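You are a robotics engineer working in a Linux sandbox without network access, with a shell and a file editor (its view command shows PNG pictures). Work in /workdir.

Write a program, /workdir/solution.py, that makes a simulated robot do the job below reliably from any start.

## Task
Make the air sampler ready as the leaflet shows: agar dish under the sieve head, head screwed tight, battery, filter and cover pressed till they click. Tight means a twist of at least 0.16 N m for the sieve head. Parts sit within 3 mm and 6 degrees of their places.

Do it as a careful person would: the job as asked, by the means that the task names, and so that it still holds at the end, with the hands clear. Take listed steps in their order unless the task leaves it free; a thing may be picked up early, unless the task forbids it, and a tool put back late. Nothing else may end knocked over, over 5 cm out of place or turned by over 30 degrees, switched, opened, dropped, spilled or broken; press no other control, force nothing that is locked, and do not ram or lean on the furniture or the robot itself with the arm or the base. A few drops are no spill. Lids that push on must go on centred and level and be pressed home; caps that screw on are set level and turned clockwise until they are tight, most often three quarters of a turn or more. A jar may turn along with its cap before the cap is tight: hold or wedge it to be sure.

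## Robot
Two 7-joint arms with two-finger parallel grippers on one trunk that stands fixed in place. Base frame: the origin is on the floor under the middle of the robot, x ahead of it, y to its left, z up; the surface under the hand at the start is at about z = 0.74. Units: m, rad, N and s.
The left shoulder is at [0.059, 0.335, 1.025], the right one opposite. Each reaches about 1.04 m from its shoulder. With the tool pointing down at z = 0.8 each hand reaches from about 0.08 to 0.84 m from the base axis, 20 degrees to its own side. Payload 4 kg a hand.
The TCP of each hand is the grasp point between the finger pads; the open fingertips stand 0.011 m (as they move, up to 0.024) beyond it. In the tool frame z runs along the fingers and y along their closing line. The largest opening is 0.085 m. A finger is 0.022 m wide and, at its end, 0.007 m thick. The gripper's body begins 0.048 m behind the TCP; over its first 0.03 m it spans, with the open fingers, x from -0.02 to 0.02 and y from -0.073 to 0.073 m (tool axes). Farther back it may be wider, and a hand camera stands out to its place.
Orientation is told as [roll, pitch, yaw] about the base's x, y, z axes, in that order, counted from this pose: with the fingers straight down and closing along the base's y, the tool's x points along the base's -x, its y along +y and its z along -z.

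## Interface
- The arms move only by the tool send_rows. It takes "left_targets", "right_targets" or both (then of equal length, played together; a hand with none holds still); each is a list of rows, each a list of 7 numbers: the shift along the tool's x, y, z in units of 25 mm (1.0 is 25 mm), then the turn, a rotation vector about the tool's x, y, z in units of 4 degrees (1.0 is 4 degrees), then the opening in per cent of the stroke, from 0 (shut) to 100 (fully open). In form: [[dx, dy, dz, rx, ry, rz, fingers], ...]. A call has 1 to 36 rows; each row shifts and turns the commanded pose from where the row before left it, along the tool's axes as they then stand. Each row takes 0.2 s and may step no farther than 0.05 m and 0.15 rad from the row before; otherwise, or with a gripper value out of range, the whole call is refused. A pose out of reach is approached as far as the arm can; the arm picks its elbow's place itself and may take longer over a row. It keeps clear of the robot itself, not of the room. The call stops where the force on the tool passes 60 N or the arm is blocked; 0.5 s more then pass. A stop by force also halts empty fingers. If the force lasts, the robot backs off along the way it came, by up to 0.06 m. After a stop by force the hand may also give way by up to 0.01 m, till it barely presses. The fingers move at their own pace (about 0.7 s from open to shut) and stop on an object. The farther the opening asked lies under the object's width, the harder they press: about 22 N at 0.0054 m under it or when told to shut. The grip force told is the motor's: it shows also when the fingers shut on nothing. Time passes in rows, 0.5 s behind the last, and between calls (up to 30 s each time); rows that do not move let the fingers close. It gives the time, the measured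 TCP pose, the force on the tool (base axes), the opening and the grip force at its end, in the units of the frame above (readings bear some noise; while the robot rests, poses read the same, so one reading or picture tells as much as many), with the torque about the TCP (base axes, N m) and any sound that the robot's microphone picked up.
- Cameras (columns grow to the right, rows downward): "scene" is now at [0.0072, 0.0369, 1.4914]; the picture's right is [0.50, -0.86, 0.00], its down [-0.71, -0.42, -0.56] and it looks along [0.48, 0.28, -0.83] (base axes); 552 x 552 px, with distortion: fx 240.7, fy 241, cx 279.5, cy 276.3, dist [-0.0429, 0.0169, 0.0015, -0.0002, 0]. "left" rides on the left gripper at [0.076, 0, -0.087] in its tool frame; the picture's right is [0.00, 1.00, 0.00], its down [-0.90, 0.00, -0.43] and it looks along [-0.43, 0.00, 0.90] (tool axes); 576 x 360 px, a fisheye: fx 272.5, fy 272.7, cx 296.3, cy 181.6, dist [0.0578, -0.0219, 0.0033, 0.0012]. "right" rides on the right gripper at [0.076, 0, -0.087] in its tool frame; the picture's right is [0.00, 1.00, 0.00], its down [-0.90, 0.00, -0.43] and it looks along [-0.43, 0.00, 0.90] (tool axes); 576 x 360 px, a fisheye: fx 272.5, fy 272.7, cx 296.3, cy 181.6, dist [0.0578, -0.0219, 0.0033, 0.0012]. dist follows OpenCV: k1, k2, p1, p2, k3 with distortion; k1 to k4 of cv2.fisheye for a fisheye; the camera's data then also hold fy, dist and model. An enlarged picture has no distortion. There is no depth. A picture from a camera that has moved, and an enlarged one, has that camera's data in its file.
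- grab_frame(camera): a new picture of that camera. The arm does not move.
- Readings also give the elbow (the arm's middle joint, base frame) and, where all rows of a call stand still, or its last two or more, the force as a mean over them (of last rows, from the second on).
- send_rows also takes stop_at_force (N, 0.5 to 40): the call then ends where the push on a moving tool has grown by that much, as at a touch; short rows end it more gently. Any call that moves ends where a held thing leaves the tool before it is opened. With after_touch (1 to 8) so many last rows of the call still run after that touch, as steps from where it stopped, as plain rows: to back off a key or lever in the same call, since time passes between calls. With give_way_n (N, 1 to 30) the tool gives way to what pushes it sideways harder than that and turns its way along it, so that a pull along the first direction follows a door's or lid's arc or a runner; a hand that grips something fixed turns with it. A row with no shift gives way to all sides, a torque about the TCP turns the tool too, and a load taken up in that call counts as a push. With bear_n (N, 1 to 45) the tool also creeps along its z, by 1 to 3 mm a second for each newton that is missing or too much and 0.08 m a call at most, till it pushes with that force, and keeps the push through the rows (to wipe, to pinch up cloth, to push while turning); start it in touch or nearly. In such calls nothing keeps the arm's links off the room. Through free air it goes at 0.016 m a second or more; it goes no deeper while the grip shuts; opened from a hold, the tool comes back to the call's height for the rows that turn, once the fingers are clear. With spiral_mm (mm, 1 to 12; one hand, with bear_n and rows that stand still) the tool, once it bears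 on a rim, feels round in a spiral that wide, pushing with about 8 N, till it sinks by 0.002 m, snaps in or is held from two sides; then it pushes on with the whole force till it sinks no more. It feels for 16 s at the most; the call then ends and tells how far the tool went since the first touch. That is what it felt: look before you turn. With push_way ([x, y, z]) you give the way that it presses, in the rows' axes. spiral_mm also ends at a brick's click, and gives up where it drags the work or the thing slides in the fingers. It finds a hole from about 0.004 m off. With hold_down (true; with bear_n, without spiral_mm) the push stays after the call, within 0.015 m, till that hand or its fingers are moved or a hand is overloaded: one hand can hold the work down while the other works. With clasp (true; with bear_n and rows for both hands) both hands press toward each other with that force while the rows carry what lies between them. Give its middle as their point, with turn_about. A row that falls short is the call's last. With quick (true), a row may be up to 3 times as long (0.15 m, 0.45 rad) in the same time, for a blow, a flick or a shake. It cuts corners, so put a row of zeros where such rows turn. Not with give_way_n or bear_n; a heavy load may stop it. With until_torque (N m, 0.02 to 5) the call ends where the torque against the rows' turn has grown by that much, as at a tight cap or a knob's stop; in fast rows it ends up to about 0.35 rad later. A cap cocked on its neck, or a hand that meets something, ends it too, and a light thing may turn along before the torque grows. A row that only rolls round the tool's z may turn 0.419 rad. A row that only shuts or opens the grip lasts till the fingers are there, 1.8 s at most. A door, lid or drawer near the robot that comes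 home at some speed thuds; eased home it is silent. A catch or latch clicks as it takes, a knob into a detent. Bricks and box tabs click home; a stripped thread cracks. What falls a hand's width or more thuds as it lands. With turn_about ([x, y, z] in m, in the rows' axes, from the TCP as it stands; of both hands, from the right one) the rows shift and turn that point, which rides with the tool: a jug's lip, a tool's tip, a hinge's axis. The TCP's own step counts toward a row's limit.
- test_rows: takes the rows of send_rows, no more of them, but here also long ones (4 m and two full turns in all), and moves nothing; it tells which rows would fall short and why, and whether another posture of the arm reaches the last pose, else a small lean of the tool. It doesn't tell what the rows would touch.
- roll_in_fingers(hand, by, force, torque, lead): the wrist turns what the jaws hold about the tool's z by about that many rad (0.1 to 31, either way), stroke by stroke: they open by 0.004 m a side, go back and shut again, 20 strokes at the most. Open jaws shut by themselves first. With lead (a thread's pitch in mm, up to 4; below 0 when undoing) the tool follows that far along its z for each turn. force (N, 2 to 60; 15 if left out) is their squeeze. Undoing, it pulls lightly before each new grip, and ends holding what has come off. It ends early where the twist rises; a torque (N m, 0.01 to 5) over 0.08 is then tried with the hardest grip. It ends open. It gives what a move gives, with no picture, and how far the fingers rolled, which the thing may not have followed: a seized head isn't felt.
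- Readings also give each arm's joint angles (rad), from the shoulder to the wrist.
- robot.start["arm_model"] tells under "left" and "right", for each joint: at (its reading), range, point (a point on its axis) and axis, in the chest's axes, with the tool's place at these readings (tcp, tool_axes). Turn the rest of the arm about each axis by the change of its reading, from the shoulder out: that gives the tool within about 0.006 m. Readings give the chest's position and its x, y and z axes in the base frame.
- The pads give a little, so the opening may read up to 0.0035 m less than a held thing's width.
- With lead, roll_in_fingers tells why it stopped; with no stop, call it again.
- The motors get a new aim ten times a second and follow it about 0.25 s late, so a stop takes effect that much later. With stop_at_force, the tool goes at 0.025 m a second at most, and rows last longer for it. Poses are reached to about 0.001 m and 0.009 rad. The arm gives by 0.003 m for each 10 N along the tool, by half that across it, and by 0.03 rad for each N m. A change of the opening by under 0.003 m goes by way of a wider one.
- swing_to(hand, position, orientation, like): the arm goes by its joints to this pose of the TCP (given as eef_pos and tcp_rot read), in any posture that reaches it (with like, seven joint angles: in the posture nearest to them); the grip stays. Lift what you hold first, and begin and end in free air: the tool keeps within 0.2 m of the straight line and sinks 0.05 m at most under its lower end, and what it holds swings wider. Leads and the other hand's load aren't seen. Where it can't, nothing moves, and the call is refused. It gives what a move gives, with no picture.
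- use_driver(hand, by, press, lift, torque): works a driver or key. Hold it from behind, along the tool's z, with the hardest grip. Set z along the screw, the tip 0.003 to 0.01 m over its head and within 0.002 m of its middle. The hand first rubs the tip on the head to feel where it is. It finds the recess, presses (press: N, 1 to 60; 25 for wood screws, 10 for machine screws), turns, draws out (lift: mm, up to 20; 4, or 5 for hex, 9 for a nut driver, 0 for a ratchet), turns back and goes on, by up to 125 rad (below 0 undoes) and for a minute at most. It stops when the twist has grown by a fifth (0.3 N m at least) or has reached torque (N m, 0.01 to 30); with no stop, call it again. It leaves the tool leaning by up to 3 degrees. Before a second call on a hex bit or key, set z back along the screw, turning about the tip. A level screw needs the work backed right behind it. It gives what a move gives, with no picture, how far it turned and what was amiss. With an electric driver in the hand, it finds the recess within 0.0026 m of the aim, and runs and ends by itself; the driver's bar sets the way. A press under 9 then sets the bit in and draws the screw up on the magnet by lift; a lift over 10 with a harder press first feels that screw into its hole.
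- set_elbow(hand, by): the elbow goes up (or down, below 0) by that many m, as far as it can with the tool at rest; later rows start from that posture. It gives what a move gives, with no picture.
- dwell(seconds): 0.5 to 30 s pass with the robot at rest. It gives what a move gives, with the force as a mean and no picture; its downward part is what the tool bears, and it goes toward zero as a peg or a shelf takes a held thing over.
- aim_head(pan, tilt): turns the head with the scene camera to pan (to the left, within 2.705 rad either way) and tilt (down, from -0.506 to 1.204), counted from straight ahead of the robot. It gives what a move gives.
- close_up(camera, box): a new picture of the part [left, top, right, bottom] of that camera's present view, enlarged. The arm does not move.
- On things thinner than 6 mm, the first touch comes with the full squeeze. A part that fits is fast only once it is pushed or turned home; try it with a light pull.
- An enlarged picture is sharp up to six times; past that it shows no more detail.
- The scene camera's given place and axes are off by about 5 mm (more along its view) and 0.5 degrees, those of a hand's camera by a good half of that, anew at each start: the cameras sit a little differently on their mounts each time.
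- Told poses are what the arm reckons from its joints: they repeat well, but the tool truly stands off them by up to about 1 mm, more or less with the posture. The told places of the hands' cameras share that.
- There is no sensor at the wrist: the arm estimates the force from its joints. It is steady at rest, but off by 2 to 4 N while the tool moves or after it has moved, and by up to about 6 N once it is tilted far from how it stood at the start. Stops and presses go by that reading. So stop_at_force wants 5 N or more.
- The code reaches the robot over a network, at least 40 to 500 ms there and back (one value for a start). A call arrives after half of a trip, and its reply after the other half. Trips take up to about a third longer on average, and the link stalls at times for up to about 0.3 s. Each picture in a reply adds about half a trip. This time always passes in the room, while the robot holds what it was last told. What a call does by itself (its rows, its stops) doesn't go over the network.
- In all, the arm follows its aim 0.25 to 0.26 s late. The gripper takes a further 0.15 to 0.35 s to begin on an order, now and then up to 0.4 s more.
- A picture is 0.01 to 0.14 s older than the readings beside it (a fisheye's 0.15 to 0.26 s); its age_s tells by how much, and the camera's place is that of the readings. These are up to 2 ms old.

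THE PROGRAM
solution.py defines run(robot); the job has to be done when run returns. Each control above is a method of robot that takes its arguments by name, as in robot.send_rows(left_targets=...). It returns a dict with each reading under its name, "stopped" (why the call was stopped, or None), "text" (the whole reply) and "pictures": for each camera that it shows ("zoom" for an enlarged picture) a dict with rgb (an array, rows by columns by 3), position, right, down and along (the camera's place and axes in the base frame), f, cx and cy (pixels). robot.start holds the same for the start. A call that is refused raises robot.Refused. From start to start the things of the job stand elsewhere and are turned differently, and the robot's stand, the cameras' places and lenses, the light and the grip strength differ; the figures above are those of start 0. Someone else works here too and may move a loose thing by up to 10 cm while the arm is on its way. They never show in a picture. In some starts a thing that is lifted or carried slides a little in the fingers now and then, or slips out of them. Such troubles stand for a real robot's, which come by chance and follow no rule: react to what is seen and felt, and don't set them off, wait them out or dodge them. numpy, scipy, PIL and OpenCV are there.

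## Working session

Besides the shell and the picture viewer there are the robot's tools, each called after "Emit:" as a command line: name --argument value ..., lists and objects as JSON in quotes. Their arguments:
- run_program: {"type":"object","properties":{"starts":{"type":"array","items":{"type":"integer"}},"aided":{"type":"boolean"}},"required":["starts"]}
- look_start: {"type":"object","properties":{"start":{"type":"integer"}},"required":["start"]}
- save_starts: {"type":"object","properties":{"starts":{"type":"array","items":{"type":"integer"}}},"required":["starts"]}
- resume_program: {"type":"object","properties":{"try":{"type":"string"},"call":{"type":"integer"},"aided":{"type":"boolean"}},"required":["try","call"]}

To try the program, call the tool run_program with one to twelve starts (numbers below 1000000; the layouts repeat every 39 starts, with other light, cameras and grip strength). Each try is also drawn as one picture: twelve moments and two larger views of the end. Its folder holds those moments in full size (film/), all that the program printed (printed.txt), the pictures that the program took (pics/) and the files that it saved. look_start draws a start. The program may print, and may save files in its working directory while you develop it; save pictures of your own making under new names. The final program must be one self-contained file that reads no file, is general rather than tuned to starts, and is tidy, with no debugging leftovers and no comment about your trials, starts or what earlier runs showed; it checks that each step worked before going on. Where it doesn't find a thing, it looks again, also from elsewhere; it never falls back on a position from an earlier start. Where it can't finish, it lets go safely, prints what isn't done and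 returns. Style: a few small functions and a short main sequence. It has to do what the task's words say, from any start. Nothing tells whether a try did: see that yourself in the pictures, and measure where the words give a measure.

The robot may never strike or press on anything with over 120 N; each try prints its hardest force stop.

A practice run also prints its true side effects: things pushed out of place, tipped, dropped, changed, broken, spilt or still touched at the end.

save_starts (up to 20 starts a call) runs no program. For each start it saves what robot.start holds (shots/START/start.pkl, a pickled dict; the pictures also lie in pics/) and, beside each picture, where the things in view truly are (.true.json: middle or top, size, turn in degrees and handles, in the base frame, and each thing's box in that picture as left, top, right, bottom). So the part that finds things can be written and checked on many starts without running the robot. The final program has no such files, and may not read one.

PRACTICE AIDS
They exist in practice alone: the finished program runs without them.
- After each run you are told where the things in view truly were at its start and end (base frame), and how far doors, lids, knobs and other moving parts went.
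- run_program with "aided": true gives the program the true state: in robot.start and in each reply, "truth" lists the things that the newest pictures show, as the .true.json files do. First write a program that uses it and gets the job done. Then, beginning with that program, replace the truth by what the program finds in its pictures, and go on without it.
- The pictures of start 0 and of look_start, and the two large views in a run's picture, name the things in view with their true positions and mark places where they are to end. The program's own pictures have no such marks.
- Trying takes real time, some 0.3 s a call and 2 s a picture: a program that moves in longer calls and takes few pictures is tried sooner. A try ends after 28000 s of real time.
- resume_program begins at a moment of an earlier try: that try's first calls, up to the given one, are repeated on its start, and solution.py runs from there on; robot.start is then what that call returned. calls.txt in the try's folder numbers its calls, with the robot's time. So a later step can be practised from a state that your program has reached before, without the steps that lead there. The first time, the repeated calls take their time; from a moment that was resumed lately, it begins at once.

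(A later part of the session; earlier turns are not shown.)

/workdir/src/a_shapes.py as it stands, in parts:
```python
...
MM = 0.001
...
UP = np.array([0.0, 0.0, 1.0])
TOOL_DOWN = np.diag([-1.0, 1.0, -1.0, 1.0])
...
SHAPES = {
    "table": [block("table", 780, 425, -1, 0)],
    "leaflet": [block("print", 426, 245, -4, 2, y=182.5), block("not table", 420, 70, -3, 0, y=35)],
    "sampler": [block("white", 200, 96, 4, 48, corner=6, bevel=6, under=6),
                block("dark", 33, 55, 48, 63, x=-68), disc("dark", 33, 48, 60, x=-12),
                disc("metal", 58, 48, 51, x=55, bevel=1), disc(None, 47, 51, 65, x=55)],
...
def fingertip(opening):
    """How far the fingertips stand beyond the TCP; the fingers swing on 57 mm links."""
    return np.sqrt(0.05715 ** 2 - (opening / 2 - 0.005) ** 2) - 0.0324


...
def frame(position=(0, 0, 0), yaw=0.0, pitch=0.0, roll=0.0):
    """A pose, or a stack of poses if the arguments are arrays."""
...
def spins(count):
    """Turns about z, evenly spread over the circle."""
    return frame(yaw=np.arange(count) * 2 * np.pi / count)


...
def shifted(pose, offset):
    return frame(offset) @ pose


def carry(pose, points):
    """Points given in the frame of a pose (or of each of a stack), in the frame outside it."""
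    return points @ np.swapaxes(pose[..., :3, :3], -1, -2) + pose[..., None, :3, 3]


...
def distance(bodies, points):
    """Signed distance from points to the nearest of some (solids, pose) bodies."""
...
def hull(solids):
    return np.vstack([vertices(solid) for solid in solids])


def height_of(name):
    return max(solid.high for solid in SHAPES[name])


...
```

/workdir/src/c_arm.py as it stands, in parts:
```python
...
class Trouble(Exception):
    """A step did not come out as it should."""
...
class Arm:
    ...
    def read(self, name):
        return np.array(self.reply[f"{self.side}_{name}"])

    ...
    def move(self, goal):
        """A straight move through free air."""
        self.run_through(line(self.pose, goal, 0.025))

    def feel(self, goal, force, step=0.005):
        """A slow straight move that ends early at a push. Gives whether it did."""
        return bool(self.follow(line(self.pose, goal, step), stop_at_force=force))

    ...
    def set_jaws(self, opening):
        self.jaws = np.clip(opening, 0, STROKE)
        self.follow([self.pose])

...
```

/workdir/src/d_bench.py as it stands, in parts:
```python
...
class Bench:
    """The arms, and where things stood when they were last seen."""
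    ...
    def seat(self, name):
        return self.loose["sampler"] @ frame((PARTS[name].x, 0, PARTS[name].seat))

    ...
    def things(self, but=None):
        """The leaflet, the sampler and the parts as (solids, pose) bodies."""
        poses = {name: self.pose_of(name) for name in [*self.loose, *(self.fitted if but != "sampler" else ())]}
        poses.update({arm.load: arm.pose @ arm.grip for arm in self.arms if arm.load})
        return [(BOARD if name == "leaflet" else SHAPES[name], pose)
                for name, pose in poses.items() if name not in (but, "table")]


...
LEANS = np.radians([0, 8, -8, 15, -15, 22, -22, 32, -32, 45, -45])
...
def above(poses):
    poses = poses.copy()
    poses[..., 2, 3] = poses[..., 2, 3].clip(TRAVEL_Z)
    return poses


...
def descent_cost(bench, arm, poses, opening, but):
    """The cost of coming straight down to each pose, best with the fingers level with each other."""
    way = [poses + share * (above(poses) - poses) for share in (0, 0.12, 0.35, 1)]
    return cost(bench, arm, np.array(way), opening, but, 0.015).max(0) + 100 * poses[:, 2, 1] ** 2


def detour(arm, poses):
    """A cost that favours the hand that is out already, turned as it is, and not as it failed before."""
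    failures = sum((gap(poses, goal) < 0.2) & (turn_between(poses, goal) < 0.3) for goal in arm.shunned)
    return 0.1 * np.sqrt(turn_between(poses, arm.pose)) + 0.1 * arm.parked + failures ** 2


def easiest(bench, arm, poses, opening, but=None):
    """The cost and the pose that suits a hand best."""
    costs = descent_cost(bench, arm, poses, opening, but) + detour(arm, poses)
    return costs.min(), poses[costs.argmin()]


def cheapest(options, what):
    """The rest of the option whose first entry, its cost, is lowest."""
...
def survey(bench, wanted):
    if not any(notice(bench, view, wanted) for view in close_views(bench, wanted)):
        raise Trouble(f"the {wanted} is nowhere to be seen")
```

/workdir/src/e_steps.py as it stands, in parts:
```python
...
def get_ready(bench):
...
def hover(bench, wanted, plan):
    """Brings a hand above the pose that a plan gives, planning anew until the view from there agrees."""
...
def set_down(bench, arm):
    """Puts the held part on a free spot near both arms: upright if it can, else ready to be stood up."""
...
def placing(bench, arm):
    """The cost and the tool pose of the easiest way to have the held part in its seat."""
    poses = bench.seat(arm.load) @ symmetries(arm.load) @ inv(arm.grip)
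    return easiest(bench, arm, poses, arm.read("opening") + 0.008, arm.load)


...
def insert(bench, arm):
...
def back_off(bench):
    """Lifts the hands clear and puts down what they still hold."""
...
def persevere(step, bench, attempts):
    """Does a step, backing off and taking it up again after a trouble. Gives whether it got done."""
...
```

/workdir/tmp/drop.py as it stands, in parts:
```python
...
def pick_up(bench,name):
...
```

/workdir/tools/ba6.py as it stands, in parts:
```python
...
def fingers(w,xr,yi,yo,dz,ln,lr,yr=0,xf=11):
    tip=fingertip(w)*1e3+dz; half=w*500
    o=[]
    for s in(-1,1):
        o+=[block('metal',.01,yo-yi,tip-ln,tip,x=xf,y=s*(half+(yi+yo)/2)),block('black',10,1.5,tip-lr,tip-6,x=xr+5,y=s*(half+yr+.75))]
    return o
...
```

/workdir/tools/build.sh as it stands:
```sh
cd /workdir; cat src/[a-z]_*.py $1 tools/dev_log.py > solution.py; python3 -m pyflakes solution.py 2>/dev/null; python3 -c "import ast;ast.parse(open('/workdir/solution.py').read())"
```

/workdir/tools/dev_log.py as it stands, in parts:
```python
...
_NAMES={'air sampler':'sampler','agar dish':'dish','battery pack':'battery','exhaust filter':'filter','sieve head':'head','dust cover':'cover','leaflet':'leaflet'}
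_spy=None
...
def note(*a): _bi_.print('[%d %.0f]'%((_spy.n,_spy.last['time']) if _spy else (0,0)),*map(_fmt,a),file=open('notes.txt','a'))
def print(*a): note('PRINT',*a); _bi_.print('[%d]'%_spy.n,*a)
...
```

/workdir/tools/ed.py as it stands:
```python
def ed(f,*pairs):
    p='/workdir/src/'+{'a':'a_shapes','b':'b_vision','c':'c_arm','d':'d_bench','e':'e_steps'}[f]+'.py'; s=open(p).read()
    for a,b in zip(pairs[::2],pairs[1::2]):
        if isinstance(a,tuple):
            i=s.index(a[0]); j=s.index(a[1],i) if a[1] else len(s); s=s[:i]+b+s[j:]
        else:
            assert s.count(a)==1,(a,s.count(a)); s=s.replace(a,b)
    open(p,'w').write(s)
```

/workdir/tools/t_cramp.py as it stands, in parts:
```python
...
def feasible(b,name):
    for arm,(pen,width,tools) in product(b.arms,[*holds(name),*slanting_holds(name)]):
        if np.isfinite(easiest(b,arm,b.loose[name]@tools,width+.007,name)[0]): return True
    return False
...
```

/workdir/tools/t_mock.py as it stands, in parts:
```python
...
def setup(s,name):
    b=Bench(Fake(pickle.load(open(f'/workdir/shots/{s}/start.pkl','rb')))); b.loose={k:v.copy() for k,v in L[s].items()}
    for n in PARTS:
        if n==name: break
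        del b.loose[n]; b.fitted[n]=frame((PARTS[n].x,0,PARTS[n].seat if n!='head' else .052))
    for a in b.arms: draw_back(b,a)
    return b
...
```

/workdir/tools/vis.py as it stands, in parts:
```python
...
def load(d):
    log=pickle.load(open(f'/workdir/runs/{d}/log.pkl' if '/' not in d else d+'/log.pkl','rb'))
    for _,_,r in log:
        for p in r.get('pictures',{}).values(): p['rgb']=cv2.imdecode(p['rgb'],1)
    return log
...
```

```bash
cd /workdir && cp -r src tmp/src_v1 && cat tmp/drop.py tmp/flip.py; python3 - <<'E'
import sys; sys.path.insert(0,'tools')
from ed import ed
ed('c','''class Trouble(Exception):
    """A step did not come out as it should."""
''','''class Trouble(Exception):
    """A step did not come out as it should."""


class NoRoom(Trouble):
    """Neither hand can get to where it is needed."""
''')
ed('d','raise Trouble(f"no hand has room to {what}")','raise NoRoom(f"no hand has room to {what}")',
'''def lets_stand(''','''def touches(point):
    """Ways to put the shut fingertips on a point from above: a penalty and tool poses all round it."""
    for lean in LEANS[:9]:
        tool = frame(pitch=lean) @ TOOL_DOWN @ frame((0.01 * np.sign(lean), 0, -fingertip(0)))
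        yield 2 * abs(lean), frame(point) @ spins(24) @ tool


def lets_stand(''')
ed('e',('def fetch(','def insert('),'''def ways_out(bench, name, points):
    """Slides that would take a part's points along the table without touching things, and their costs."""
    ways = 0.05 * spins(24)[:, :3, 0]
    if name != "battery" and abs(bench.loose[name][2, 2]) < 0.5:
        ways = np.outer([-0.05, 0.05], bench.loose[name][:3, 2] * (1 - UP))
    for way in ways:
        room = distance(bench.things(name), points + np.linspace(0, way, 6)[:, None]).min(1)
        end = points.mean(0) + way
        if room.min() > min(room[0], 0.004) - MM and carry(inv(bench.loose["table"]), end)[0, 1] > -0.17:
            yield 10 * np.linalg.norm(end[:2] - HANDY) - 30 * min(room[-1], 0.06), way


def drag_out(bench, name):
    """Draws a part that no hand has room to take toward the open, under the shut fingertips."""
    def plan():
        points, options = carry(bench.loose[name], hull(SHAPES[name])), [(np.inf,)]
        top = points[points[:, 2] > points[:, 2].max() - MM].mean(0)
        for arm, (penalty, poses) in product(bench.arms, touches(top)):
            awkward, pose = easiest(bench, arm, poses, 0, name)
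            options += [(awkward + penalty + rank + descent_cost(bench, arm, shifted(pose, [way]), 0, name)[0],
                         arm, pose, way) for rank, way in ways]
        return cheapest(options, f"reach the {name}")

    arm, pose, way = hover(bench, name, plan)
    arm.set_jaws(0)
    arm.feel(shifted(pose, -0.005 * UP), 7)
    note("drag down", (arm.pose - pose)[:3, 3] * 1e3, arm.read("force"))
    arm.feel(shifted(arm.pose, way), 20)
    note("dragged", (arm.pose - pose)[:3, 3] * 1e3, arm.read("force"))
    arm.move(above(arm.pose))


def fetch(bench, name):
    """Gets a part into a hand that can put it in; a fallen or far one is set down and taken anew."""
    for _ in range(5):
        try:
            arm = pick_up(bench, name)
        except NoRoom:
            drag_out(bench, name)
            survey(bench, name)
            continue
        if np.isfinite(placing(bench, arm)[0]):
            return arm
        set_down(bench, arm)
    raise Trouble(f"no hand can hold the {name} so that it goes in")


'''.replace('''        for arm, (penalty, poses) in product(bench.arms, touches(top)):''','''        ways = list(ways_out(bench, name, points))
        for arm, (penalty, poses) in product(bench.arms, touches(top)):'''),
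('        for arm, lean in product(bench.arms, LEANS[:7]):','        return cheapest(options, f"press the'),
'''        for arm, (penalty, poses) in product(bench.arms, touches(bench.seat(name)[:3, 3] + height_of(name) * UP)):
            awkward, pose = easiest(bench, arm, poses, 0, name)
            options.append((awkward + penalty, arm, pose))
''',
'- [0.45, 0], axis=1)','- HANDY, axis=1)',
'LEAD = 0.003 /','HANDY = (0.45, 0)               # a spot that both arms reach with ease\nLEAD = 0.003 /')
E
cat > tools/t_drag.py <<'E'
from t_cramp import *
vis.survey=lambda *a:None
def job4(r):
    s,name,t,p,_=r; b=setup(s,name); b.loose[name]=p; res='no'
    _h=vis.hover; got=[]
    def h(*a): got.append(_h(*a)); return got[-1]
    vis.hover=h
    for k in range(4):
        try: vis.drag_out(b,name)
        except Trouble as e:
            res='none%d'%k if 'room' in str(e) else str(e)
            if 'room' in str(e): break
            continue
        b.loose[name]=shifted(b.loose[name],got[-1][2])
        if feasible(b,name): res='drag%d'%(k+1); break
    vis.hover=_h
    return s,name,t,res
if __name__=='__main__':
    R=Pool(2).map(job4,[r for r in pickle.load(open('/workdir/tmp/cramp.pkl','rb')) if not r[4]]+[(34,'battery',90,pickle.load(open('/workdir/tmp/l34.pkl','rb'))['battery'],0)],1)
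    for c in dict.fromkeys(r[1:3] for r in R): print(c,' '.join('%d:%s'%(r[0],r[3]) for r in R if r[1:3]==c))
    print(len(R),'drag',sum('drag' in r[3] for r in R))
E
cd tools && time python3 t_drag.py
```

```text
_LIMIT=520
_pick=pick_up; _dropped=set(); _rng=None
def pick_up(bench,name):
    global _rng
    arm=_pick(bench,name)
    if name not in _dropped:
        _dropped.add(name)
        _rng=_rng or np.random.default_rng(int(abs(bench.loose['table'][0,3])*1e6))
        tilt={'battery':.6,'filter':.5}.get(name,.2)*_rng.choice([-1,1])
        arm.move(shifted(arm.pose,-_rng.uniform(0,.03)*UP)@frame(pitch=tilt))
        arm.set_jaws(arm.read('opening')+.02); arm.set_jaws(0); arm.load=None
        note('DROPPED',name)
        raise Trouble('dev drop '+name)
    return arm

_LIMIT=600
def run(robot):
    global holds, SLANTS, locate, _SIGN, lets_stand
    bench=Bench(robot); get_ready(bench)
    _loc=locate
    holds=lambda name:[]
    lets_stand=lambda *a:True
    _sl=slanting_holds
    globals()['slanting_holds']=lambda n:list(_sl(n))[:-1]
    def locate(bench,view,n,thorough=True):
        if n in ('dish','head') and n in bench.loose and bench.loose[n][2,2]<.5: return True
        return _loc(bench,view,n,thorough)
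    for name in ('dish','head'):
        for lean,tilt,_SIGN,pics in ((45,90,-1,name=='head'),(135,180,1,True),(135,90,1,False),(45,0,1,False)):
            SLANTS=np.radians([lean,-lean]); RELEASES[name]=(tilt,)
            try:
                arm=pick_up(bench,name)
                set_down(bench,arm)
            except Trouble as e:
                print('Trouble',e); break
            arm.jaws=STROKE; arm.look(WIDE); note('RELEASED',name,tilt,miss(name,bench.loose[name]))
            c=carry(bench.loose[name],np.array([[0,0,.015]]))[0]; c[2]=TABLE_Z
            P=frame(c+.11*UP)@spins(5)@TOOL_DOWN; C=descent_cost(bench,arm,P,STROKE,name)
            for k in np.argsort(C)[:2*pics]:
                if C[k]<9:
                    travel(bench,arm,above(P[k])); arm.look(WIDE); arm.move(P[k]); arm.look(NEAR); arm.move(above(P[k]))
            if pics: look_down_at(bench,c+[.03,.05,0])
    withdraw(bench); overview(bench)
('battery', 90) 7:drag1 15:drag1 21:drag1 21:no 24:drag1 28:drag1 36:drag1 36:drag1 37:no 34:drag1
('filter', 90) 8:drag1 8:none0 8:none0 10:none0 10:drag1 27:none0 28:drag1 29:drag1 32:drag1 36:no 38:drag1
('dish', 0) 25:none0 25:none0 33:none0
('dish', 180) 3:drag1 3:drag1 3:drag1 4:none0 21:drag2 25:none0 30:drag1 30:drag1 32:drag1 33:drag1 33:drag1 33:drag1 35:drag1
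('head', 90) 22:none0 26:none0 33:none0 33:no
('head', 180) 5:drag1 22:drag1 33:none0 33:drag1 33:drag1
('cover', 141) 10:drag1 32:none0 32:drag1 32:none0
('battery', 0) 4:drag1 4:drag1 12:drag1
('filter', 0) 10:none0 14:none0 28:drag1 28:drag1
('filter', 180) 6:drag1 7:drag1 7:drag1 11:drag2 21:drag1 23:drag1 25:drag1 27:drag1 27:drag1 30:drag1 30:drag1 30:drag1 32:drag3 32:drag1 36:none0
72 drag 50
real	0m32.126s
user	1m2.907s
sys	0m0.135s
```

```bash
cd /workdir && echo "_LIMIT=110" > tmp/lim2.py && sh tools/build.sh tmp/lim2.py
```

```text
(no output)
```

Emit:
resume_program --try "029_start34" --call 88 --aided true

```text
start 34: the program ran to its end; ended at 456 s after 112 calls; force stops 0; side effects: sampler dish is still touched; picture: runs/031_start34/film.png
truly, at the start (base frame, m): air sampler middle [0.552, -0.02, 0.772], turned -127.0 degrees; agar dish middle [0.402, 0.033, 0.747], turned 72.0 degrees; battery pack middle [0.691, 0.225, 0.765], turned 135.0 degrees; exhaust filter middle [0.593, 0.141, 0.764], turned 58.0 degrees; sieve head middle [0.44, -0.158, 0.756], turned 78.0 degrees; dust cover middle [0.322, -0.112, 0.753], turned -154.0 degrees; leaflet middle [0.758, -0.033, 0.887], turned -136.0 degrees
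truly, at the end (base frame, m): air sampler middle [0.552, -0.02, 0.772], turned -127.0 degrees; agar dish middle [0.52, -0.064, 0.881], turned 75.0 degrees; battery pack middle [0.593, 0.035, 0.814], turned 53.0 degrees; exhaust filter middle [0.559, -0.01, 0.814], turned 62.0 degrees; sieve head middle [0.44, -0.158, 0.756], turned 78.0 degrees; dust cover middle [0.322, -0.112, 0.753], turned -154.0 degrees; leaflet middle [0.758, -0.033, 0.887], turned -136.0 degrees
truly, parts that move: sample box right lid wing turns from 90 (shut) to 0 (open) degrees: 0 at the start, 0 to 0 on the way, 0 at the end; sample box right back ear turns from 90 (shut) to 0 (open) degrees: 0 at the start, 0 to 0 on the way, 0 at the end
[111] dev call limit
```

```bash
cd /workdir && grep -E "plan|drag|battery|\.\." runs/031_start34/notes.txt | cut -c1-220 | head -90
```

```text
[13 226]   sighting battery 0.7076 0.6154 <678.1 33.2 740.0 | 29.2 0.0 -0.0> MISS [-17.9  -7.8  14.4] tilt 90
[13 226]   sighting battery 0.713 0.6522 <707.9 10.1 751.2 | -53.5 90.0 -173.7> MISS [-0.8 -9.   0.2] tilt 90
[13 226]   sighting battery 0.7068 0.561 <680.6 26.8 790.7 | 164.4 -0.0 0.0> MISS [-15.4 -14.2  14.3] tilt 90
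[13 226]   sighting battery 0.6964 0.566 <669.5 28.5 751.2 | -165.1 90.0 177.0> MISS [-2.3 -4.7  0.2] tilt 90
[13 226]   sighting battery 0.694 0.766 <681.5 53.6 751.2 | -14.9 90.0 45.3> MISS [-1.9 -9.4  0.2] tilt 90
[13 226]   sighting battery 0.6641 0.64 <698.8 7.7 762.2 | -151.0 -0.0 90.0> MISS [ -9.5 -11.1  11.2] tilt 90
[15 226] plan look at the table 0.1604 right <529.4 45.3 980.0 | -75.0 0.0 0.0>
[19 244]   local battery 0.5146 <685.3 59.7 751.2 | -77.7 90.0 -22.1> MISS [ 3.6 -2.3  0.2] tilt 90
[19 244]   sighting battery 0.8189 0.9697 <715.8 55.2 751.2 | -152.9 90.0 -7.7> MISS [-1.  -0.2  0.2] tilt 90
[19 244]   sighting battery 0.7763 0.5825 <684.4 60.9 751.2 | -108.8 90.0 -53.0> MISS [ 2.7 -1.1  0.2] tilt 90
[19 244]   sighting battery 0.7354 0.68 <674.1 26.2 751.2 | -152.5 90.0 172.7> MISS [-1.1 -0.3  0.2] tilt 90
[19 244] plan take the battery inf left <680.4 30.6 751.2 | 27.1 -90.0 -172.3> 0.044 0.06
[19 244] plan reach the battery 1.973 left <692.5 36.7 788.4 | 180.0 15.0 0.0> [0.   0.05 0.  ]
[24 263]   local battery 1 <717.3 55.1 751.2 | -129.6 90.0 15.3> MISS [ 0.6 -0.5  0.2] tilt 90
[24 263] plan reach the battery 1.996 left <694.1 36.5 788.4 | 180.0 15.0 0.0> [0.   0.05 0.  ]
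[26 274]    .. send_rows {'stop_at_force': 7} stopped in row 25 (left hand): the force on the tool changed by as much as was asked; the commanded pose now l None [-1.6, -0.1, 1.9] [0.4, 2.1, 3.0]
[26 274] drag down [0.5  0.84 0.3 ] [-1.6 -0.1  1.9]
[27 278] dragged [ 0.9  50.64  0.5 ] [ 0.6 -0.1  0.6]
[29 280]   local battery 0.9752 <717.9 57.5 751.2 | -128.0 90.0 17.4> MISS [ 0.1 -0.9  0.2] tilt 90
[29 280] plan take the battery inf left <682.4 33.0 751.2 | 52.0 -90.0 162.6> 0.044 0.06
[29 280] plan reach the battery 1.878 left <694.6 39.1 788.4 | 180.0 15.0 0.0> [0.   0.05 0.  ]
[31 283]   local battery 1 <718.6 57.7 751.2 | -138.8 90.0 6.4> MISS [ 0.7 -0.7  0.2] tilt 90
[31 283] plan reach the battery 1.91 left <695.3 39.2 788.4 | 180.0 15.0 0.0> [-0.01  0.05  0.  ]
[33 293] drag down [ 0.54 -0.14  0.29] [-1.9  0.7  5.8]
[34 296] dragged [-10.86  45.96   0.09] [ 0.5 -3.4  4.7]
[36 298]   local battery 0.128 <717.3 59.2 751.2 | -139.4 90.0 6.4> MISS [ 11.4 -47.1   0.2] tilt 90
[36 298]   sighting battery 0.7849 0.7097 <695.3 83.6 740.1 | 124.1 -0.0 0.0> MISS [10.3 -8.4 14.4] tilt 90
[36 298]   sighting battery 0.8071 0.807 <694.4 84.1 790.8 | 124.7 -0.0 0.0> MISS [ 9.4 -7.9 14.4] tilt 90
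[36 298]   sighting battery 0.7338 0.7213 <697.0 99.2 790.8 | 35.6 0.0 0.0> MISS [12.   7.3 14.4] tilt 90
[36 298]   sighting battery 0.6752 0.9703 <705.8 105.7 751.3 | 171.2 90.0 -43.8> MISS [ 0.1 -0.9  0.3] tilt 90
[36 298]   sighting battery 0.6511 0.6939 <716.8 99.7 762.3 | -55.2 0.0 90.0> MISS [10.9 -6.8 11.3] tilt 90
[36 298]   sighting battery 0.6229 0.6273 <664.1 76.7 751.3 | 151.4 90.0 116.9> MISS [-0.  -0.9  0.3] tilt 90
[36 298]   seat battery 0 <-0.0 0.0 0.0 | 0.0 0.0 -0.0> MISS [-91.3 -57.7  62.7] tilt 90
[36 298] plan take the battery 43.99 left <682.6 89.4 767.7 | -145.0 36.0 -0.0> 0.044 0.06
[38 304]   local battery 0.9917 <705.7 105.4 751.3 | -163.1 90.0 -18.0> MISS [-0.  -1.1  0.3] tilt 90
[38 304] plan take the battery 43.93 left <682.5 89.2 767.7 | -145.1 36.0 -0.0> 0.044 0.06
[40 307]   local battery 0.8885 <706.2 105.3 751.5 | -146.9 89.9 -1.5> MISS [ 0.4 -1.   0.5] tilt 90
[43 315] plan set the battery down 92.2 left <697.5 125.9 767.4 | 90.0 35.9 0.0>
[45 319] plan set the battery down 92.09 left <697.5 125.9 767.4 | 90.0 35.9 0.0>
[49 331] plan take the battery 19.09 left <697.7 127.9 767.0 | 89.8 45.1 -0.2> 0.044 0.06
[51 333]   local battery 1 <697.8 97.6 751.6 | -16.5 89.9 -106.5> MISS [ 0.8 -1.1  0.6] tilt 90
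[51 333] plan take the battery 19.05 left <697.8 127.6 767.0 | 89.8 45.0 -0.2> 0.044 0.06
[53 336]   local battery 1 <698.2 97.7 751.8 | 9.1 89.9 -80.9> MISS [ 1.2 -1.   0.8] tilt 90
[56 345] plan set the battery down 1.333 left <693.3 113.2 770.6 | -75.5 -44.9 0.7>
[59 354] plan set the battery down 1.199 left <693.3 113.2 770.6 | -75.5 -44.9 0.7>
[63 365] plan take the battery 1.094 left <696.6 99.2 784.8 | -75.0 -8.2 -0.1> 0.044 0.06
[65 368]   local battery 1 <697.1 97.0 740.3 | -75.1 -0.1 -0.1> MISS [ 1.1 -1.   0.7] tilt 0
[65 368] plan take the battery 1.032 left <696.8 98.0 784.8 | -75.0 -8.1 -0.1> 0.044 0.06
[67 371]   local battery 0.9336 <697.1 97.5 740.6 | -75.1 -0.1 -0.0> MISS [ 1.1 -0.5  0.9] tilt 0
[70 379] plan put the battery in 0.5744 left <593.8 35.0 833.8 | -127.0 -8.1 0.0>
[72 381] plan put the battery in 0.4892 left <593.9 34.9 833.9 | -127.1 -8.1 0.0>
[73 381] plan put the battery in 0.5342 left <593.7 34.5 833.6 | -127.1 -7.9 -0.0>
[76 388] plan put the battery in 0.5818 left <593.8 34.7 833.4 | -127.0 -7.8 -0.1>
[77 392]    .. send_rows {'stop_at_force': 7} stopped in row 12 (left hand): the force on the tool changed by as much as was asked; the commanded pose now l None [-1.8, -0.2, 0.3] [0.0, 1.8, 2.5]
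[78 395]    .. send_rows {'stop_at_force': 22} None snap [-4.7, 1.6, 15.4] [0.5, 2.1, 2.3]
[81 399]   seat battery 0.9871 <0.4 0.0 0.2 | -0.1 -0.6 0.0> MISS [ 0.1 -0.5  1.1] tilt 0
[81 399]   seat score battery 0.9339
[81 399] plan take the filter 0.111 left <593.3 140.8 785.7 | -130.1 -0.0 -0.0> 0.032 0.048
[83 402] plan take the filter 0.06372 left <593.1 140.7 785.7 | -129.9 -0.0 -0.0> 0.032 0.048
[88 414] plan put the filter in 0.03846 left <559.4 -10.4 837.1 | -127.0 0.2 -0.0>
[90 416] plan put the filter in 0.02361 left <559.5 -11.1 837.0 | -127.0 0.1 -0.0>
[91 416] plan put the filter in 0.02188 left <559.7 -10.8 837.2 | -127.0 0.2 -0.1>
[94 424] plan put the filter in 0.0199 left <559.1 -10.9 837.1 | -127.0 0.2 -0.1>
[96 432]    .. send_rows {'stop_at_force': 22} None snap [-6.9, 4.0, 20.2] [-0.5, 2.1, 0.4]
[99 436] plan take the dish 1.41 left <403.1 33.0 770.5 | -129.8 -0.0 0.0> 0.038 0.054
[101 439] plan take the dish 1.411 left <402.9 33.2 770.5 | -129.7 -0.0 0.0> 0.038 0.054
[106 450] plan put the dish in 0.9927 left <519.8 -64.2 832.6 | -126.3 0.2 -0.1>
[108 452] plan put the dish in 0.9806 left <520.1 -64.1 833.0 | -126.6 0.1 -0.1>
[109 452] plan put the dish in 1.012 left <520.0 -64.1 832.7 | -126.6 0.1 0.1>
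```

```bash
cd /workdir && python3 - <<'E'
import sys; sys.path.insert(0,'tools')
from ed import ed
ed('e','arm.feel(shifted(pose, -0.005 * UP), 7)','arm.feel(shifted(pose, -0.003 * UP), 20)')
E
cat > tmp/dragtest.py <<'E'

_LIMIT=400
def _where(name):
    return next(((np.array(t['centre'])*1e3).round().tolist()+[t['tilt']] for t in _spy.log[-1][2].get('truth',[]) if _NAMES.get(t['name'])==name),None)
def run(robot):
    bench=Bench(robot); get_ready(bench)
    for name in ('battery','filter','dish','head','cover'):
        def step(bench):
            if name in ('battery','filter'):
                arm=pick_up(bench,name)
                arm.move(shifted(arm.pose,-.07*UP)@frame(pitch=.6))
                arm.set_jaws(arm.read('opening')+.02); arm.load=None
                arm.move(above(arm.pose))
            survey(bench,name); print(name,_where(name))
            for k in range(2):
                drag_out(bench,name); survey(bench,name); print('  ->',_where(name))
        persevere(step,bench,1)
        back_off(bench)
E
sh tools/build.sh tmp/dragtest.py
```

```text
(no output)
```

Emit:
run_program --starts '[0,9,14]' --aided true

```text
start 0: the program ran to its end; ended at 295 s after 131 calls; force stops 0; side effects: none; picture: runs/032_start0/film.png
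truly, at the start (base frame, m): air sampler middle [0.442, 0.315, 0.772], turned -66.0 degrees; agar dish middle [0.307, 0.207, 0.747], turned 32.0 degrees; battery pack middle [0.495, 0.627, 0.765], turned -16.0 degrees; exhaust filter middle [0.335, 0.548, 0.764], turned 86.0 degrees; sieve head middle [0.306, 0.315, 0.756], turned 169.0 degrees; dust cover middle [0.405, 0.125, 0.753], turned 119.0 degrees; leaflet middle [0.616, 0.342, 0.887], turned -90.0 degrees
truly, at the end (base frame, m): air sampler middle [0.442, 0.315, 0.772], turned -66.0 degrees; agar dish middle [0.313, 0.081, 0.747], turned 47.0 degrees; battery pack middle [0.458, 0.537, 0.751], turned -12.0 degrees; exhaust filter middle [0.356, 0.458, 0.756], turned -71.0 degrees; sieve head middle [0.33, 0.229, 0.756], turned 169.0 degrees; dust cover middle [0.431, 0.064, 0.753], turned 119.0 degrees; leaflet middle [0.616, 0.342, 0.887], turned -90.0 degrees; tin middle [0.178, 0.88, 0.748], turned -90.0 degrees; logger middle [0.108, 0.955, 0.748], turned -6.0 degrees
[30] battery [493.0, 626.0, 751.0, 90]
[37]   -> [469.0, 583.0, 751.0, 90]
[44]   -> [458.0, 537.0, 751.0, 90]
[57] filter [362.0, 516.0, 756.0, 90]
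[64]   -> [391.0, 483.0, 764.0, 180]
[71]   -> [356.0, 458.0, 756.0, 90]
[81] dish [307.0, 207.0, 747.0, 0]
[88]   -> [323.0, 120.0, 747.0, 0]
[95]   -> [313.0, 81.0, 747.0, 0]
[98] head [306.0, 315.0, 756.0, 0]
[105]   -> [307.0, 268.0, 756.0, 0]
[112]   -> [330.0, 229.0, 756.0, 0]
[115] cover [405.0, 125.0, 753.0, 0]
[122]   -> [419.0, 101.0, 753.0, 0]
[129]   -> [431.0, 64.0, 753.0, 0]

start 9: the program ran to its end; ended at 327 s after 147 calls; force stops 0; side effects: none; picture: runs/032_start9/film.png
truly, at the start (base frame, m): air sampler middle [0.66, 0.126, 0.772], turned 7.0 degrees; agar dish middle [0.553, 0.222, 0.747], turned -87.0 degrees; battery pack middle [0.805, 0.355, 0.765], turned 128.0 degrees; exhaust filter middle [0.761, 0.235, 0.764], turned 180.0 degrees; sieve head middle [0.544, -0.057, 0.756], turned 154.0 degrees; dust cover middle [0.47, 0.005, 0.753], turned -22.0 degrees; leaflet middle [0.759, -0.038, 0.887], turned -135.0 degrees
truly, at the end (base frame, m): air sampler middle [0.66, 0.126, 0.772], turned 7.0 degrees; agar dish middle [0.64, 0.258, 0.747], turned -96.0 degrees; battery pack middle [0.719, 0.345, 0.751], turned 151.0 degrees; exhaust filter middle [0.836, 0.216, 0.756], turned -105.0 degrees; sieve head middle [0.475, -0.11, 0.756], turned 154.0 degrees; dust cover middle [0.459, 0.011, 0.753], turned -22.0 degrees; leaflet middle [0.759, -0.038, 0.887], turned -135.0 degrees
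truly, parts that move: sample box right lid wing turns from 90 (shut) to 0 (open) degrees: 0 at the start, 0 to 0 on the way, 0 at the end; sample box right back ear turns from 90 (shut) to 0 (open) degrees: 0 at the start, 0 to 0 on the way, 0 at the end; sample box right side turns from 90 (shut) to 0 (open) degrees: 0 at the start, 0 to 0 on the way, 0 at the end; sample box right front ear turns from 90 (shut) to 0 (open) degrees: -0 at the start, -0 to -0 on the way, -0 at the end
[38] battery [778.0, 421.0, 751.0, 90]
[45]   -> [754.0, 379.0, 751.0, 90]
[52]   -> [719.0, 345.0, 751.0, 90]
[65] filter [839.0, 217.0, 756.0, 90]
[72]   -> [838.0, 216.0, 756.0, 90]
[79]   -> [836.0, 216.0, 756.0, 90]
[90] dish [553.0, 222.0, 747.0, 0]
[97]   -> [594.0, 245.0, 747.0, 0]
[104]   -> [640.0, 258.0, 747.0, 0]
[114] head [544.0, -57.0, 756.0, 0]
[121]   -> [513.0, -88.0, 756.0, 0]
[128]   -> [475.0, -110.0, 756.0, 0]
[131] cover [470.0, 5.0, 753.0, 0]
[138]   -> [441.0, 6.0, 753.0, 0]
[145]   -> [459.0, 11.0, 753.0, 0]

start 14: the program ran to its end; ended at 275 s after 131 calls; force stops 0; side effects: none; picture: runs/032_start14/film.png
truly, at the start (base frame, m): air sampler middle [0.319, 0.406, 0.772], turned -91.0 degrees; agar dish middle [0.3, 0.1, 0.747], turned 77.0 degrees; battery pack middle [0.276, 0.579, 0.765], turned 173.0 degrees; exhaust filter middle [0.462, 0.636, 0.764], turned -136.0 degrees; sieve head middle [0.341, 0.229, 0.756], turned -57.0 degrees; dust cover middle [0.433, 0.088, 0.753], turned -111.0 degrees; leaflet middle [0.553, 0.323, 0.887], turned -90.0 degrees
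truly, at the end (base frame, m): air sampler middle [0.319, 0.406, 0.772], turned -91.0 degrees; agar dish middle [0.333, 0.042, 0.747], turned 86.0 degrees; battery pack middle [0.365, 0.593, 0.751], turned 173.0 degrees; exhaust filter middle [0.493, 0.601, 0.756], turned -144.0 degrees; sieve head middle [0.338, 0.163, 0.756], turned -57.0 degrees; dust cover middle [0.445, 0.022, 0.753], turned -111.0 degrees; leaflet middle [0.553, 0.323, 0.887], turned -90.0 degrees; tin middle [0.128, 0.83, 0.748], turned -90.0 degrees; logger middle [0.058, 0.905, 0.748], turned -6.0 degrees; desiccant middle [0.198, 0.9, 0.748], turned 7.0 degrees
truly, parts that move: sample box right back ear turns from 90 (shut) to 0 (open) degrees: 0 at the start, 0 to 0 on the way, 0 at the end; sample box right lid wing turns from 90 (shut) to 0 (open) degrees: 0 at the start, 0 to 0 on the way, 0 at the end; sample box right side turns from 90 (shut) to 0 (open) degrees: 0 at the start, 0 to 0 on the way, 0 at the end
[30] battery [269.0, 580.0, 751.0, 90]
[37]   -> [316.0, 593.0, 751.0, 90]
[44]   -> [365.0, 593.0, 751.0, 90]
[57] filter [494.0, 600.0, 756.0, 90]
[64]   -> [494.0, 601.0, 756.0, 90]
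[71]   -> [493.0, 601.0, 756.0, 90]
[81] dish [300.0, 100.0, 747.0, 0]
[88]   -> [325.0, 63.0, 747.0, 0]
[95]   -> [333.0, 42.0, 747.0, 0]
[98] head [341.0, 229.0, 756.0, 0]
[105]   -> [365.0, 189.0, 756.0, 0]
[112]   -> [338.0, 163.0, 756.0, 0]
[115] cover [433.0, 88.0, 753.0, 0]
[122]   -> [434.0, 58.0, 753.0, 0]
[129]   -> [445.0, 22.0, 753.0, 0]
```

```bash
cd /workdir && for s in 0 9 14; do echo == $s; grep -E "plan reach|drag|PRINT" runs/032_start$s/notes.txt | cut -c1-170 | awk '/plan reach/{l=$0;next} /drag down/{print l} {print}' | sed -n 1,28p; done
```

```text
== 0
[30 61] PRINT battery [493.0, 626.0, 751.0, 90]
[32 66] plan reach the battery 4.051 left <486.1 628.1 786.8 | 135.0 0.0 0.0> [-0.03 -0.04  0.  ]
[34 75] drag down [ 0.8   0.19 -0.99] [-2.7 -0.8  8.7]
[35 78] dragged [-22.6  -42.51  -0.89] [1.7 1.1 5.7]
[37 80] PRINT   -> [469.0, 583.0, 751.0, 90]
[39 84] plan reach the battery 3.568 left <462.5 585.0 786.8 | 135.0 0.0 0.0> [-0.01 -0.05  0.  ]
[41 94] drag down [ 0.4   0.56 -0.69] [-0.9 -1.6  5.4]
[42 96] dragged [-11.5  -47.94  -0.79] [-0.7  0.3  5.1]
[44 98] PRINT   -> [458.0, 537.0, 751.0, 90]
[57 119] PRINT filter [362.0, 516.0, 756.0, 90]
[59 124] plan reach the filter 3.629 left <369.0 508.3 796.1 | 105.0 0.0 0.0> [ 0.03 -0.04  0.  ]
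[61 132] drag down [-0.37  0.1  -0.26] [-2.1 -1.1 10.8]
[62 135] dragged [ 32.63 -38.    -3.66] [-1.   0.8  1.7]
[64 137] PRINT   -> [391.0, 483.0, 764.0, 180]
[66 140] plan reach the filter 3.031 left <391.3 483.6 813.7 | 105.0 0.0 0.0> [-0.05 -0.01  0.  ]
[68 148] drag down [ 0.33  0.35 -0.76] [-2.  -2.1  9.4]
[69 151] dragged [-48.17 -12.75  -4.16] [ 1.3 -0.5  1. ]
[71 153] PRINT   -> [356.0, 458.0, 756.0, 90]
[81 176] PRINT dish [307.0, 207.0, 747.0, 0]
[83 179] plan reach the dish 0.4303 right <307.9 207.2 779.6 | 150.0 0.0 0.0> [-0.01 -0.05  0.  ]
[85 189] drag down [ 1.16  0.13 -1.7 ] [ 1.1  1.  -0.8]
[86 192] dragged [-11.14 -48.87  -1.2 ] [ 0.6  1.4 -0.9]
[88 194] PRINT   -> [323.0, 120.0, 747.0, 0]
[90 197] plan reach the dish -0.1934 right <323.6 119.5 779.7 | 150.0 0.0 0.0> [-0.01 -0.05  0.  ]
[92 206] drag down [ 0.64  0.64 -2.  ] [ 0.8  0.7 -1.7]
[93 209] dragged [-12.46 -47.96  -1.6 ] [2.1 0.5 0. ]
[95 211] PRINT   -> [313.0, 81.0, 747.0, 0]
[98 215] PRINT head [306.0, 315.0, 756.0, 0]
== 9
[38 86] PRINT battery [778.0, 421.0, 751.0, 90]
[40 89] plan reach the battery 3.625 left <775.8 425.0 788.5 | 180.0 15.0 0.0> [-0.03 -0.04  0.  ]
[42 97] drag down [ 0.05  0.62 -0.29] [-1.6 -1.3  5.5]
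[43 100] dragged [-24.65 -41.28  -0.39] [-0.1  0.3  5.3]
[45 102] PRINT   -> [754.0, 379.0, 751.0, 90]
[47 106] plan reach the battery 2.982 left <754.3 382.3 787.9 | 180.0 8.0 0.0> [-0.04 -0.04  0.  ]
[49 114] drag down [-0.1   0.03 -0.59] [-2.7  0.1  7.6]
[50 117] dragged [-34.4  -33.77  -0.49] [0.8 2.5 3.9]
[52 119] PRINT   -> [719.0, 345.0, 751.0, 90]
[65 141] PRINT filter [839.0, 217.0, 756.0, 90]
[67 143] plan reach the filter 4.315 left <844.7 214.2 797.6 | 180.0 32.0 0.0> [-0.05  0.01  0.  ]
[69 151] drag down [-0.42 -0.3  -1.1 ] [-2.2 -0.7  6.8]
[70 154] dragged [-48.52  12.1   -2.9 ] [ 0.4 -1.8  1.2]
[72 156] PRINT   -> [838.0, 216.0, 756.0, 90]
[74 159] plan reach the filter 4.28 left <848.3 213.6 798.0 | 165.0 22.0 0.0> [-0.05  0.01  0.  ]
[76 170] drag down [ 0.79  0.03 -0.87] [-1.7 -0.6  5.4]
[77 172] dragged [-47.81  12.33  -3.57] [-0.3 -1.4  1.5]
[79 174] PRINT   -> [836.0, 216.0, 756.0, 90]
[90 200] PRINT dish [553.0, 222.0, 747.0, 0]
[92 202] plan reach the dish 1.09 left <553.7 222.5 779.7 | 180.0 0.0 0.0> [0.04 0.02 0.  ]
[94 211] drag down [ 0.44  0.3  -4.08] [-0.4 -0.6  3.7]
[95 214] dragged [43.64 24.8  -4.18] [-0.7 -0.6  0.9]
[97 216] PRINT   -> [594.0, 245.0, 747.0, 0]
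[99 219] plan reach the dish 1.433 left <594.6 245.3 779.7 | 180.0 0.0 0.0> [0.05 0.01 0.  ]
[101 227] drag down [ 0.66 -0.1  -2.78] [-0.1  0.2  2.4]
[102 230] dragged [48.16 13.3  -2.38] [-1.  -0.5  0.7]
[104 232] PRINT   -> [640.0, 258.0, 747.0, 0]
[114 251] PRINT head [544.0, -57.0, 756.0, 0]
== 14
[30 55] PRINT battery [269.0, 580.0, 751.0, 90]
[32 60] plan reach the battery 4.373 left <262.6 580.5 786.7 | 150.0 0.0 0.0> [0.05 0.01 0.  ]
[34 68] drag down [-1.03  0.84 -0.94] [-1.2 -0.5  9. ]
[35 71] dragged [45.57 14.14 -1.34] [-5.3 -0.6 11.4]
[37 73] PRINT   -> [316.0, 593.0, 751.0, 90]
[39 76] plan reach the battery 4.275 left <309.2 593.6 786.7 | 150.0 0.0 0.0> [0.05 0.   0.  ]
[41 85] drag down [ 0.12  0.44 -1.31] [-1.7 -1.5  9.4]
[42 88] dragged [49.62  0.94 -1.21] [-4.  -1.   8.5]
[44 90] PRINT   -> [365.0, 593.0, 751.0, 90]
[57 110] PRINT filter [494.0, 600.0, 756.0, 90]
[59 116] plan reach the filter 4.72 left <500.6 592.3 796.0 | -105.0 0.0 0.0> [-0.03  0.04  0.  ]
[61 124] drag down [ 0.31  0.53 -2.21] [-2.9 -1.7  4.9]
[62 127] dragged [-31.29  38.23  -4.11] [-0.1 -2.2  0.6]
[64 129] PRINT   -> [494.0, 601.0, 756.0, 90]
[66 132] plan reach the filter 4.655 left <500.1 592.9 796.0 | -105.0 0.0 0.0> [-0.03  0.04  0.  ]
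[68 140] drag down [ 0.7   1.08 -1.45] [-1.3 -1.   4.4]
[69 143] dragged [-30.5   39.88  -3.75] [-1.9 -0.6  0. ]
[71 145] PRINT   -> [493.0, 601.0, 756.0, 90]
[81 164] PRINT dish [300.0, 100.0, 747.0, 0]
[83 166] plan reach the dish -0.4235 right <300.9 99.6 779.7 | 180.0 0.0 0.0> [ 0.03 -0.04  0.  ]
[85 176] drag down [-0.11 -0.39 -5.57] [ 0.9 -0.7  2.1]
[86 178] dragged [ 24.89 -42.79  -4.87] [ 0.5 -1.9  0.9]
[88 180] PRINT   -> [325.0, 63.0, 747.0, 0]
[90 183] plan reach the dish -0.7295 right <326.3 62.3 779.7 | 180.0 0.0 0.0> [ 0.03 -0.04  0.  ]
[92 192] drag down [-0.11 -0.17 -2.07] [ 0.2 -0.6  0.1]
[93 195] dragged [ 25.39 -42.57  -2.37] [-0.6 -0.3  1.2]
[95 197] PRINT   -> [333.0, 42.0, 747.0, 0]
[98 200] PRINT head [341.0, 229.0, 756.0, 0]
```

```bash
cd /workdir && python3 - <<'E'
import sys; sys.path.insert(0,'tools')
from ed import ed
ed('e',('def ways_out(','def fetch('),'''def slides(bench, name):
    """Ways to slide a part along the table, clear of things: a cost, the fingertips' start and their way."""
    points = carry(bench.loose[name], hull(SHAPES[name]))
    middle = (points.min(0) + points.max(0)) / 2
    for heading in spins(16)[:, :3, 0]:
        way = 0.045 * heading
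        room = distance(bench.things(name), points + np.linspace(0, way, 6)[:, None]).min(1)
        if room.min() > min(room[0], 0.004) - MM and carry(inv(bench.loose["table"]), middle + way)[0, 1] > -0.16:
            rank = 10 * np.linalg.norm((middle + way)[:2] - HANDY) - 30 * min(room[-1], 0.06)
            behind = middle + (((points - middle) @ heading).min() - 0.012) * heading
            if MODE & 1: yield rank, behind - 0.003 * UP, way + 0.005 * heading
            if MODE & 2 and (name == "battery" or MODE & 4): yield rank + 5, np.r_[middle[:2], points[:, 2].max() - 0.003], way

MODE=3

def drag_out(bench, name):
    """Slides a part that no hand has room to take toward the open, with shut fingers."""
    def plan():
        options = [(np.inf,)]
        for rank, start, way in slides(bench, name):
            on_top = distance([(SHAPES[name], bench.loose[name])], start) < 0
            for arm, (penalty, poses) in product(bench.arms, touches(start)):
                costs = (descent_cost(bench, arm, poses, 0, name if on_top else None) + detour(arm, poses)
                         + descent_cost(bench, arm, shifted(poses, way), 0, name))
                options.append((rank + penalty + costs.min(), arm, poses[costs.argmin()], way))
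        return cheapest(options, f"reach the {name}")

    arm, pose, way = hover(bench, name, plan)
    arm.set_jaws(0)
    arm.feel(pose, 20)
    note("drag down", (arm.pose - pose)[:3, 3] * 1e3, arm.read("force"))
    arm.feel(shifted(arm.pose, way), 20)
    note("dragged", (arm.pose - pose)[:3, 3] * 1e3, arm.read("force"))
    arm.move(above(arm.pose))


''')
E
cd tools; sed -i 's/^vis.survey=.*/vis.survey=lambda *a:None; vis.MODE=int(sys.argv[1])/' t_drag.py; time python3 t_drag.py 1
```

```text
('battery', 90) 7:no 15:drag1 21:drag1 21:drag2 24:drag1 28:none0 36:drag1 36:drag1 37:drag2 34:drag1
('filter', 90) 8:drag1 8:none0 8:none0 10:none0 10:drag1 27:drag1 28:drag1 29:drag1 32:drag1 36:none1 38:drag1
('dish', 0) 25:none0 25:none0 33:none0
('dish', 180) 3:drag1 3:drag1 3:none0 4:none0 21:none0 25:none0 30:drag3 30:drag1 32:none0 33:drag1 33:none1 33:none2 35:none0
('head', 90) 22:none0 26:none0 33:none0 33:none0
('head', 180) 5:drag1 22:drag1 33:none0 33:drag2 33:none0
('cover', 141) 10:drag1 32:none0 32:none0 32:none0
('battery', 0) 4:no 4:drag3 12:drag1
('filter', 0) 10:none0 14:none0 28:none0 28:none0
('filter', 180) 6:drag1 7:drag4 7:no 11:no 21:drag1 23:none0 25:drag1 27:drag1 27:drag1 30:drag3 30:drag3 30:drag3 32:drag3 32:drag1 36:none0
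72 drag 37
real	1m9.213s
user	2m16.118s
sys	0m0.127s
```

```bash
cd /workdir/tools; time python3 t_drag.py 7
```

```text
('battery', 90) 7:no 15:drag1 21:drag1 21:drag2 24:drag1 28:drag1 36:drag1 36:drag1 37:drag2 34:drag1
('filter', 90) 8:drag1 8:none0 8:drag1 10:none0 10:drag1 27:drag1 28:drag1 29:drag1 32:drag1 36:none1 38:drag1
('dish', 0) 25:none0 25:none0 33:none0
('dish', 180) 3:drag1 3:drag1 3:drag1 4:none0 21:drag2 25:none0 30:drag1 30:drag1 32:drag1 33:drag1 33:drag1 33:drag2 35:drag1
('head', 90) 22:none0 26:drag1 33:none0 33:drag1
('head', 180) 5:drag1 22:drag1 33:none0 33:drag2 33:none0
('cover', 141) 10:drag1 32:none0 32:none0 32:none0
('battery', 0) 4:no 4:drag3 12:drag1
('filter', 0) 10:none0 14:none0 28:drag1 28:drag1
('filter', 180) 6:drag1 7:drag4 7:no 11:no 21:drag1 23:drag1 25:drag1 27:drag1 27:drag1 30:drag3 30:drag3 30:drag3 32:drag3 32:drag1 36:none0
72 drag 50
real	1m56.623s
user	3m48.762s
sys	0m0.139s
```

```bash
cd /workdir && python3 - <<'E'
import sys; sys.path.insert(0,'tools')
from ed import ed
ed('e',('def slides(','def fetch('),'''def slides(bench, name):
    """Ways to slide a part along the table, pushed from behind or drawn by a flat top.

    Gives a cost, where the fingertips begin, what they may touch there and their way.
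    """
    points = carry(bench.loose[name], hull(SHAPES[name]))
    middle = (points.min(0) + points.max(0)) / 2
    for heading in spins(16)[:, :3, 0]:
        way = 0.05 * heading
        room = distance(bench.things(name), points + np.linspace(0, way, 6)[:, None]).min(1)
        if room.min() > min(room[0], 0.004) - MM and carry(inv(bench.loose["table"]), middle + way)[0, 1] > -0.16:
            rank = 30 * np.linalg.norm((middle + way)[:2] - HANDY) - 120 * min(room[-1], 0.06)
            yield rank, middle + (((points - middle) @ heading).min() - 0.012) * heading - 0.003 * UP, None, way
            if name == "battery" or bench.loose[name][2, 2] < -0.9:
                yield rank, np.r_[middle[:2], points[:, 2].max() - 0.003], name, way


def slide_out(bench, name):
    """Slides a part that no hand has room to take toward the open, with shut fingers."""
    def plan():
        options = []
        for arm, (rank, start, touched, way) in product(bench.arms, slides(bench, name)):
            for penalty, poses in touches(start):
                costs = (descent_cost(bench, arm, poses, 0, touched) + detour(arm, poses)
                         + descent_cost(bench, arm, shifted(poses, way), 0, name))
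                options.append((rank + penalty + costs.min(), arm, poses[costs.argmin()], way))
        return cheapest(options, f"reach the {name}")

    arm, pose, way = hover(bench, name, plan)
    arm.set_jaws(0)
    if not arm.feel(pose, 20):
        note("drag down", (arm.pose - pose)[:3, 3] * 1e3, arm.read("force"))
        arm.feel(shifted(pose, way), 15)
    note("dragged", (arm.pose - pose)[:3, 3] * 1e3, arm.read("force"))
    arm.move(above(arm.pose))
    survey(bench, name)


''','''            drag_out(bench, name)
            survey(bench, name)
''','''            slide_out(bench, name)
''')
ed('d','min(options, key=lambda option: option[0])','min(options, key=lambda option: option[0], default=[np.inf])')
E
grep -n "slides" src/*.py
cd tools; sed -i 's/; vis.MODE.*//; s/drag_out/slide_out/' t_drag.py ../tmp/dragtest.py; time python3 t_drag.py
```

```text
src/e_steps.py:76:    slides = frame(grid([-0.004, 0, 0.004], [0], np.arange(0, 0.013, 0.003)))
src/e_steps.py:77:    swings = combined(slides[1::2], frame(pitch=np.array([-0.2, 0.2])))
src/e_steps.py:79:    for changes, slack, good_enough in ((slides, SLID, 0.85), (slides, SWUNG, 0.78), (swings, SWUNG, 0.6)):
src/e_steps.py:130:def slides(bench, name):
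src/e_steps.py:151:        for arm, (rank, start, touched, way) in product(bench.arms, slides(bench, name)):
('battery', 90) 7:drag1 15:drag1 21:drag2 21:no 24:drag1 28:drag1 36:drag1 36:drag1 37:no 34:drag1
('filter', 90) 8:drag1 8:none0 8:none0 10:none0 10:drag1 27:drag1 28:drag1 29:drag1 32:drag1 36:none1 38:drag1
('dish', 0) 25:none0 25:none0 33:none0
('dish', 180) 3:drag1 3:drag1 3:drag1 4:none0 21:drag2 25:none0 30:drag1 30:drag1 32:drag1 33:drag1 33:drag1 33:drag1 35:drag1
('head', 90) 22:none0 26:none0 33:none0 33:none0
('head', 180) 5:drag1 22:drag1 33:none0 33:drag1 33:none0
('cover', 141) 10:drag1 32:none0 32:none0 32:none0
('battery', 0) 4:drag1 4:drag1 12:drag1
('filter', 0) 10:none0 14:none0 28:none0 28:none0
('filter', 180) 6:drag1 7:drag1 7:drag1 11:drag1 21:drag1 23:drag1 25:drag1 27:drag1 27:drag1 30:drag1 30:drag1 30:drag1 32:drag3 32:drag1 36:none0
72 drag 47
real	1m18.642s
user	2m34.500s
sys	0m0.116s
```

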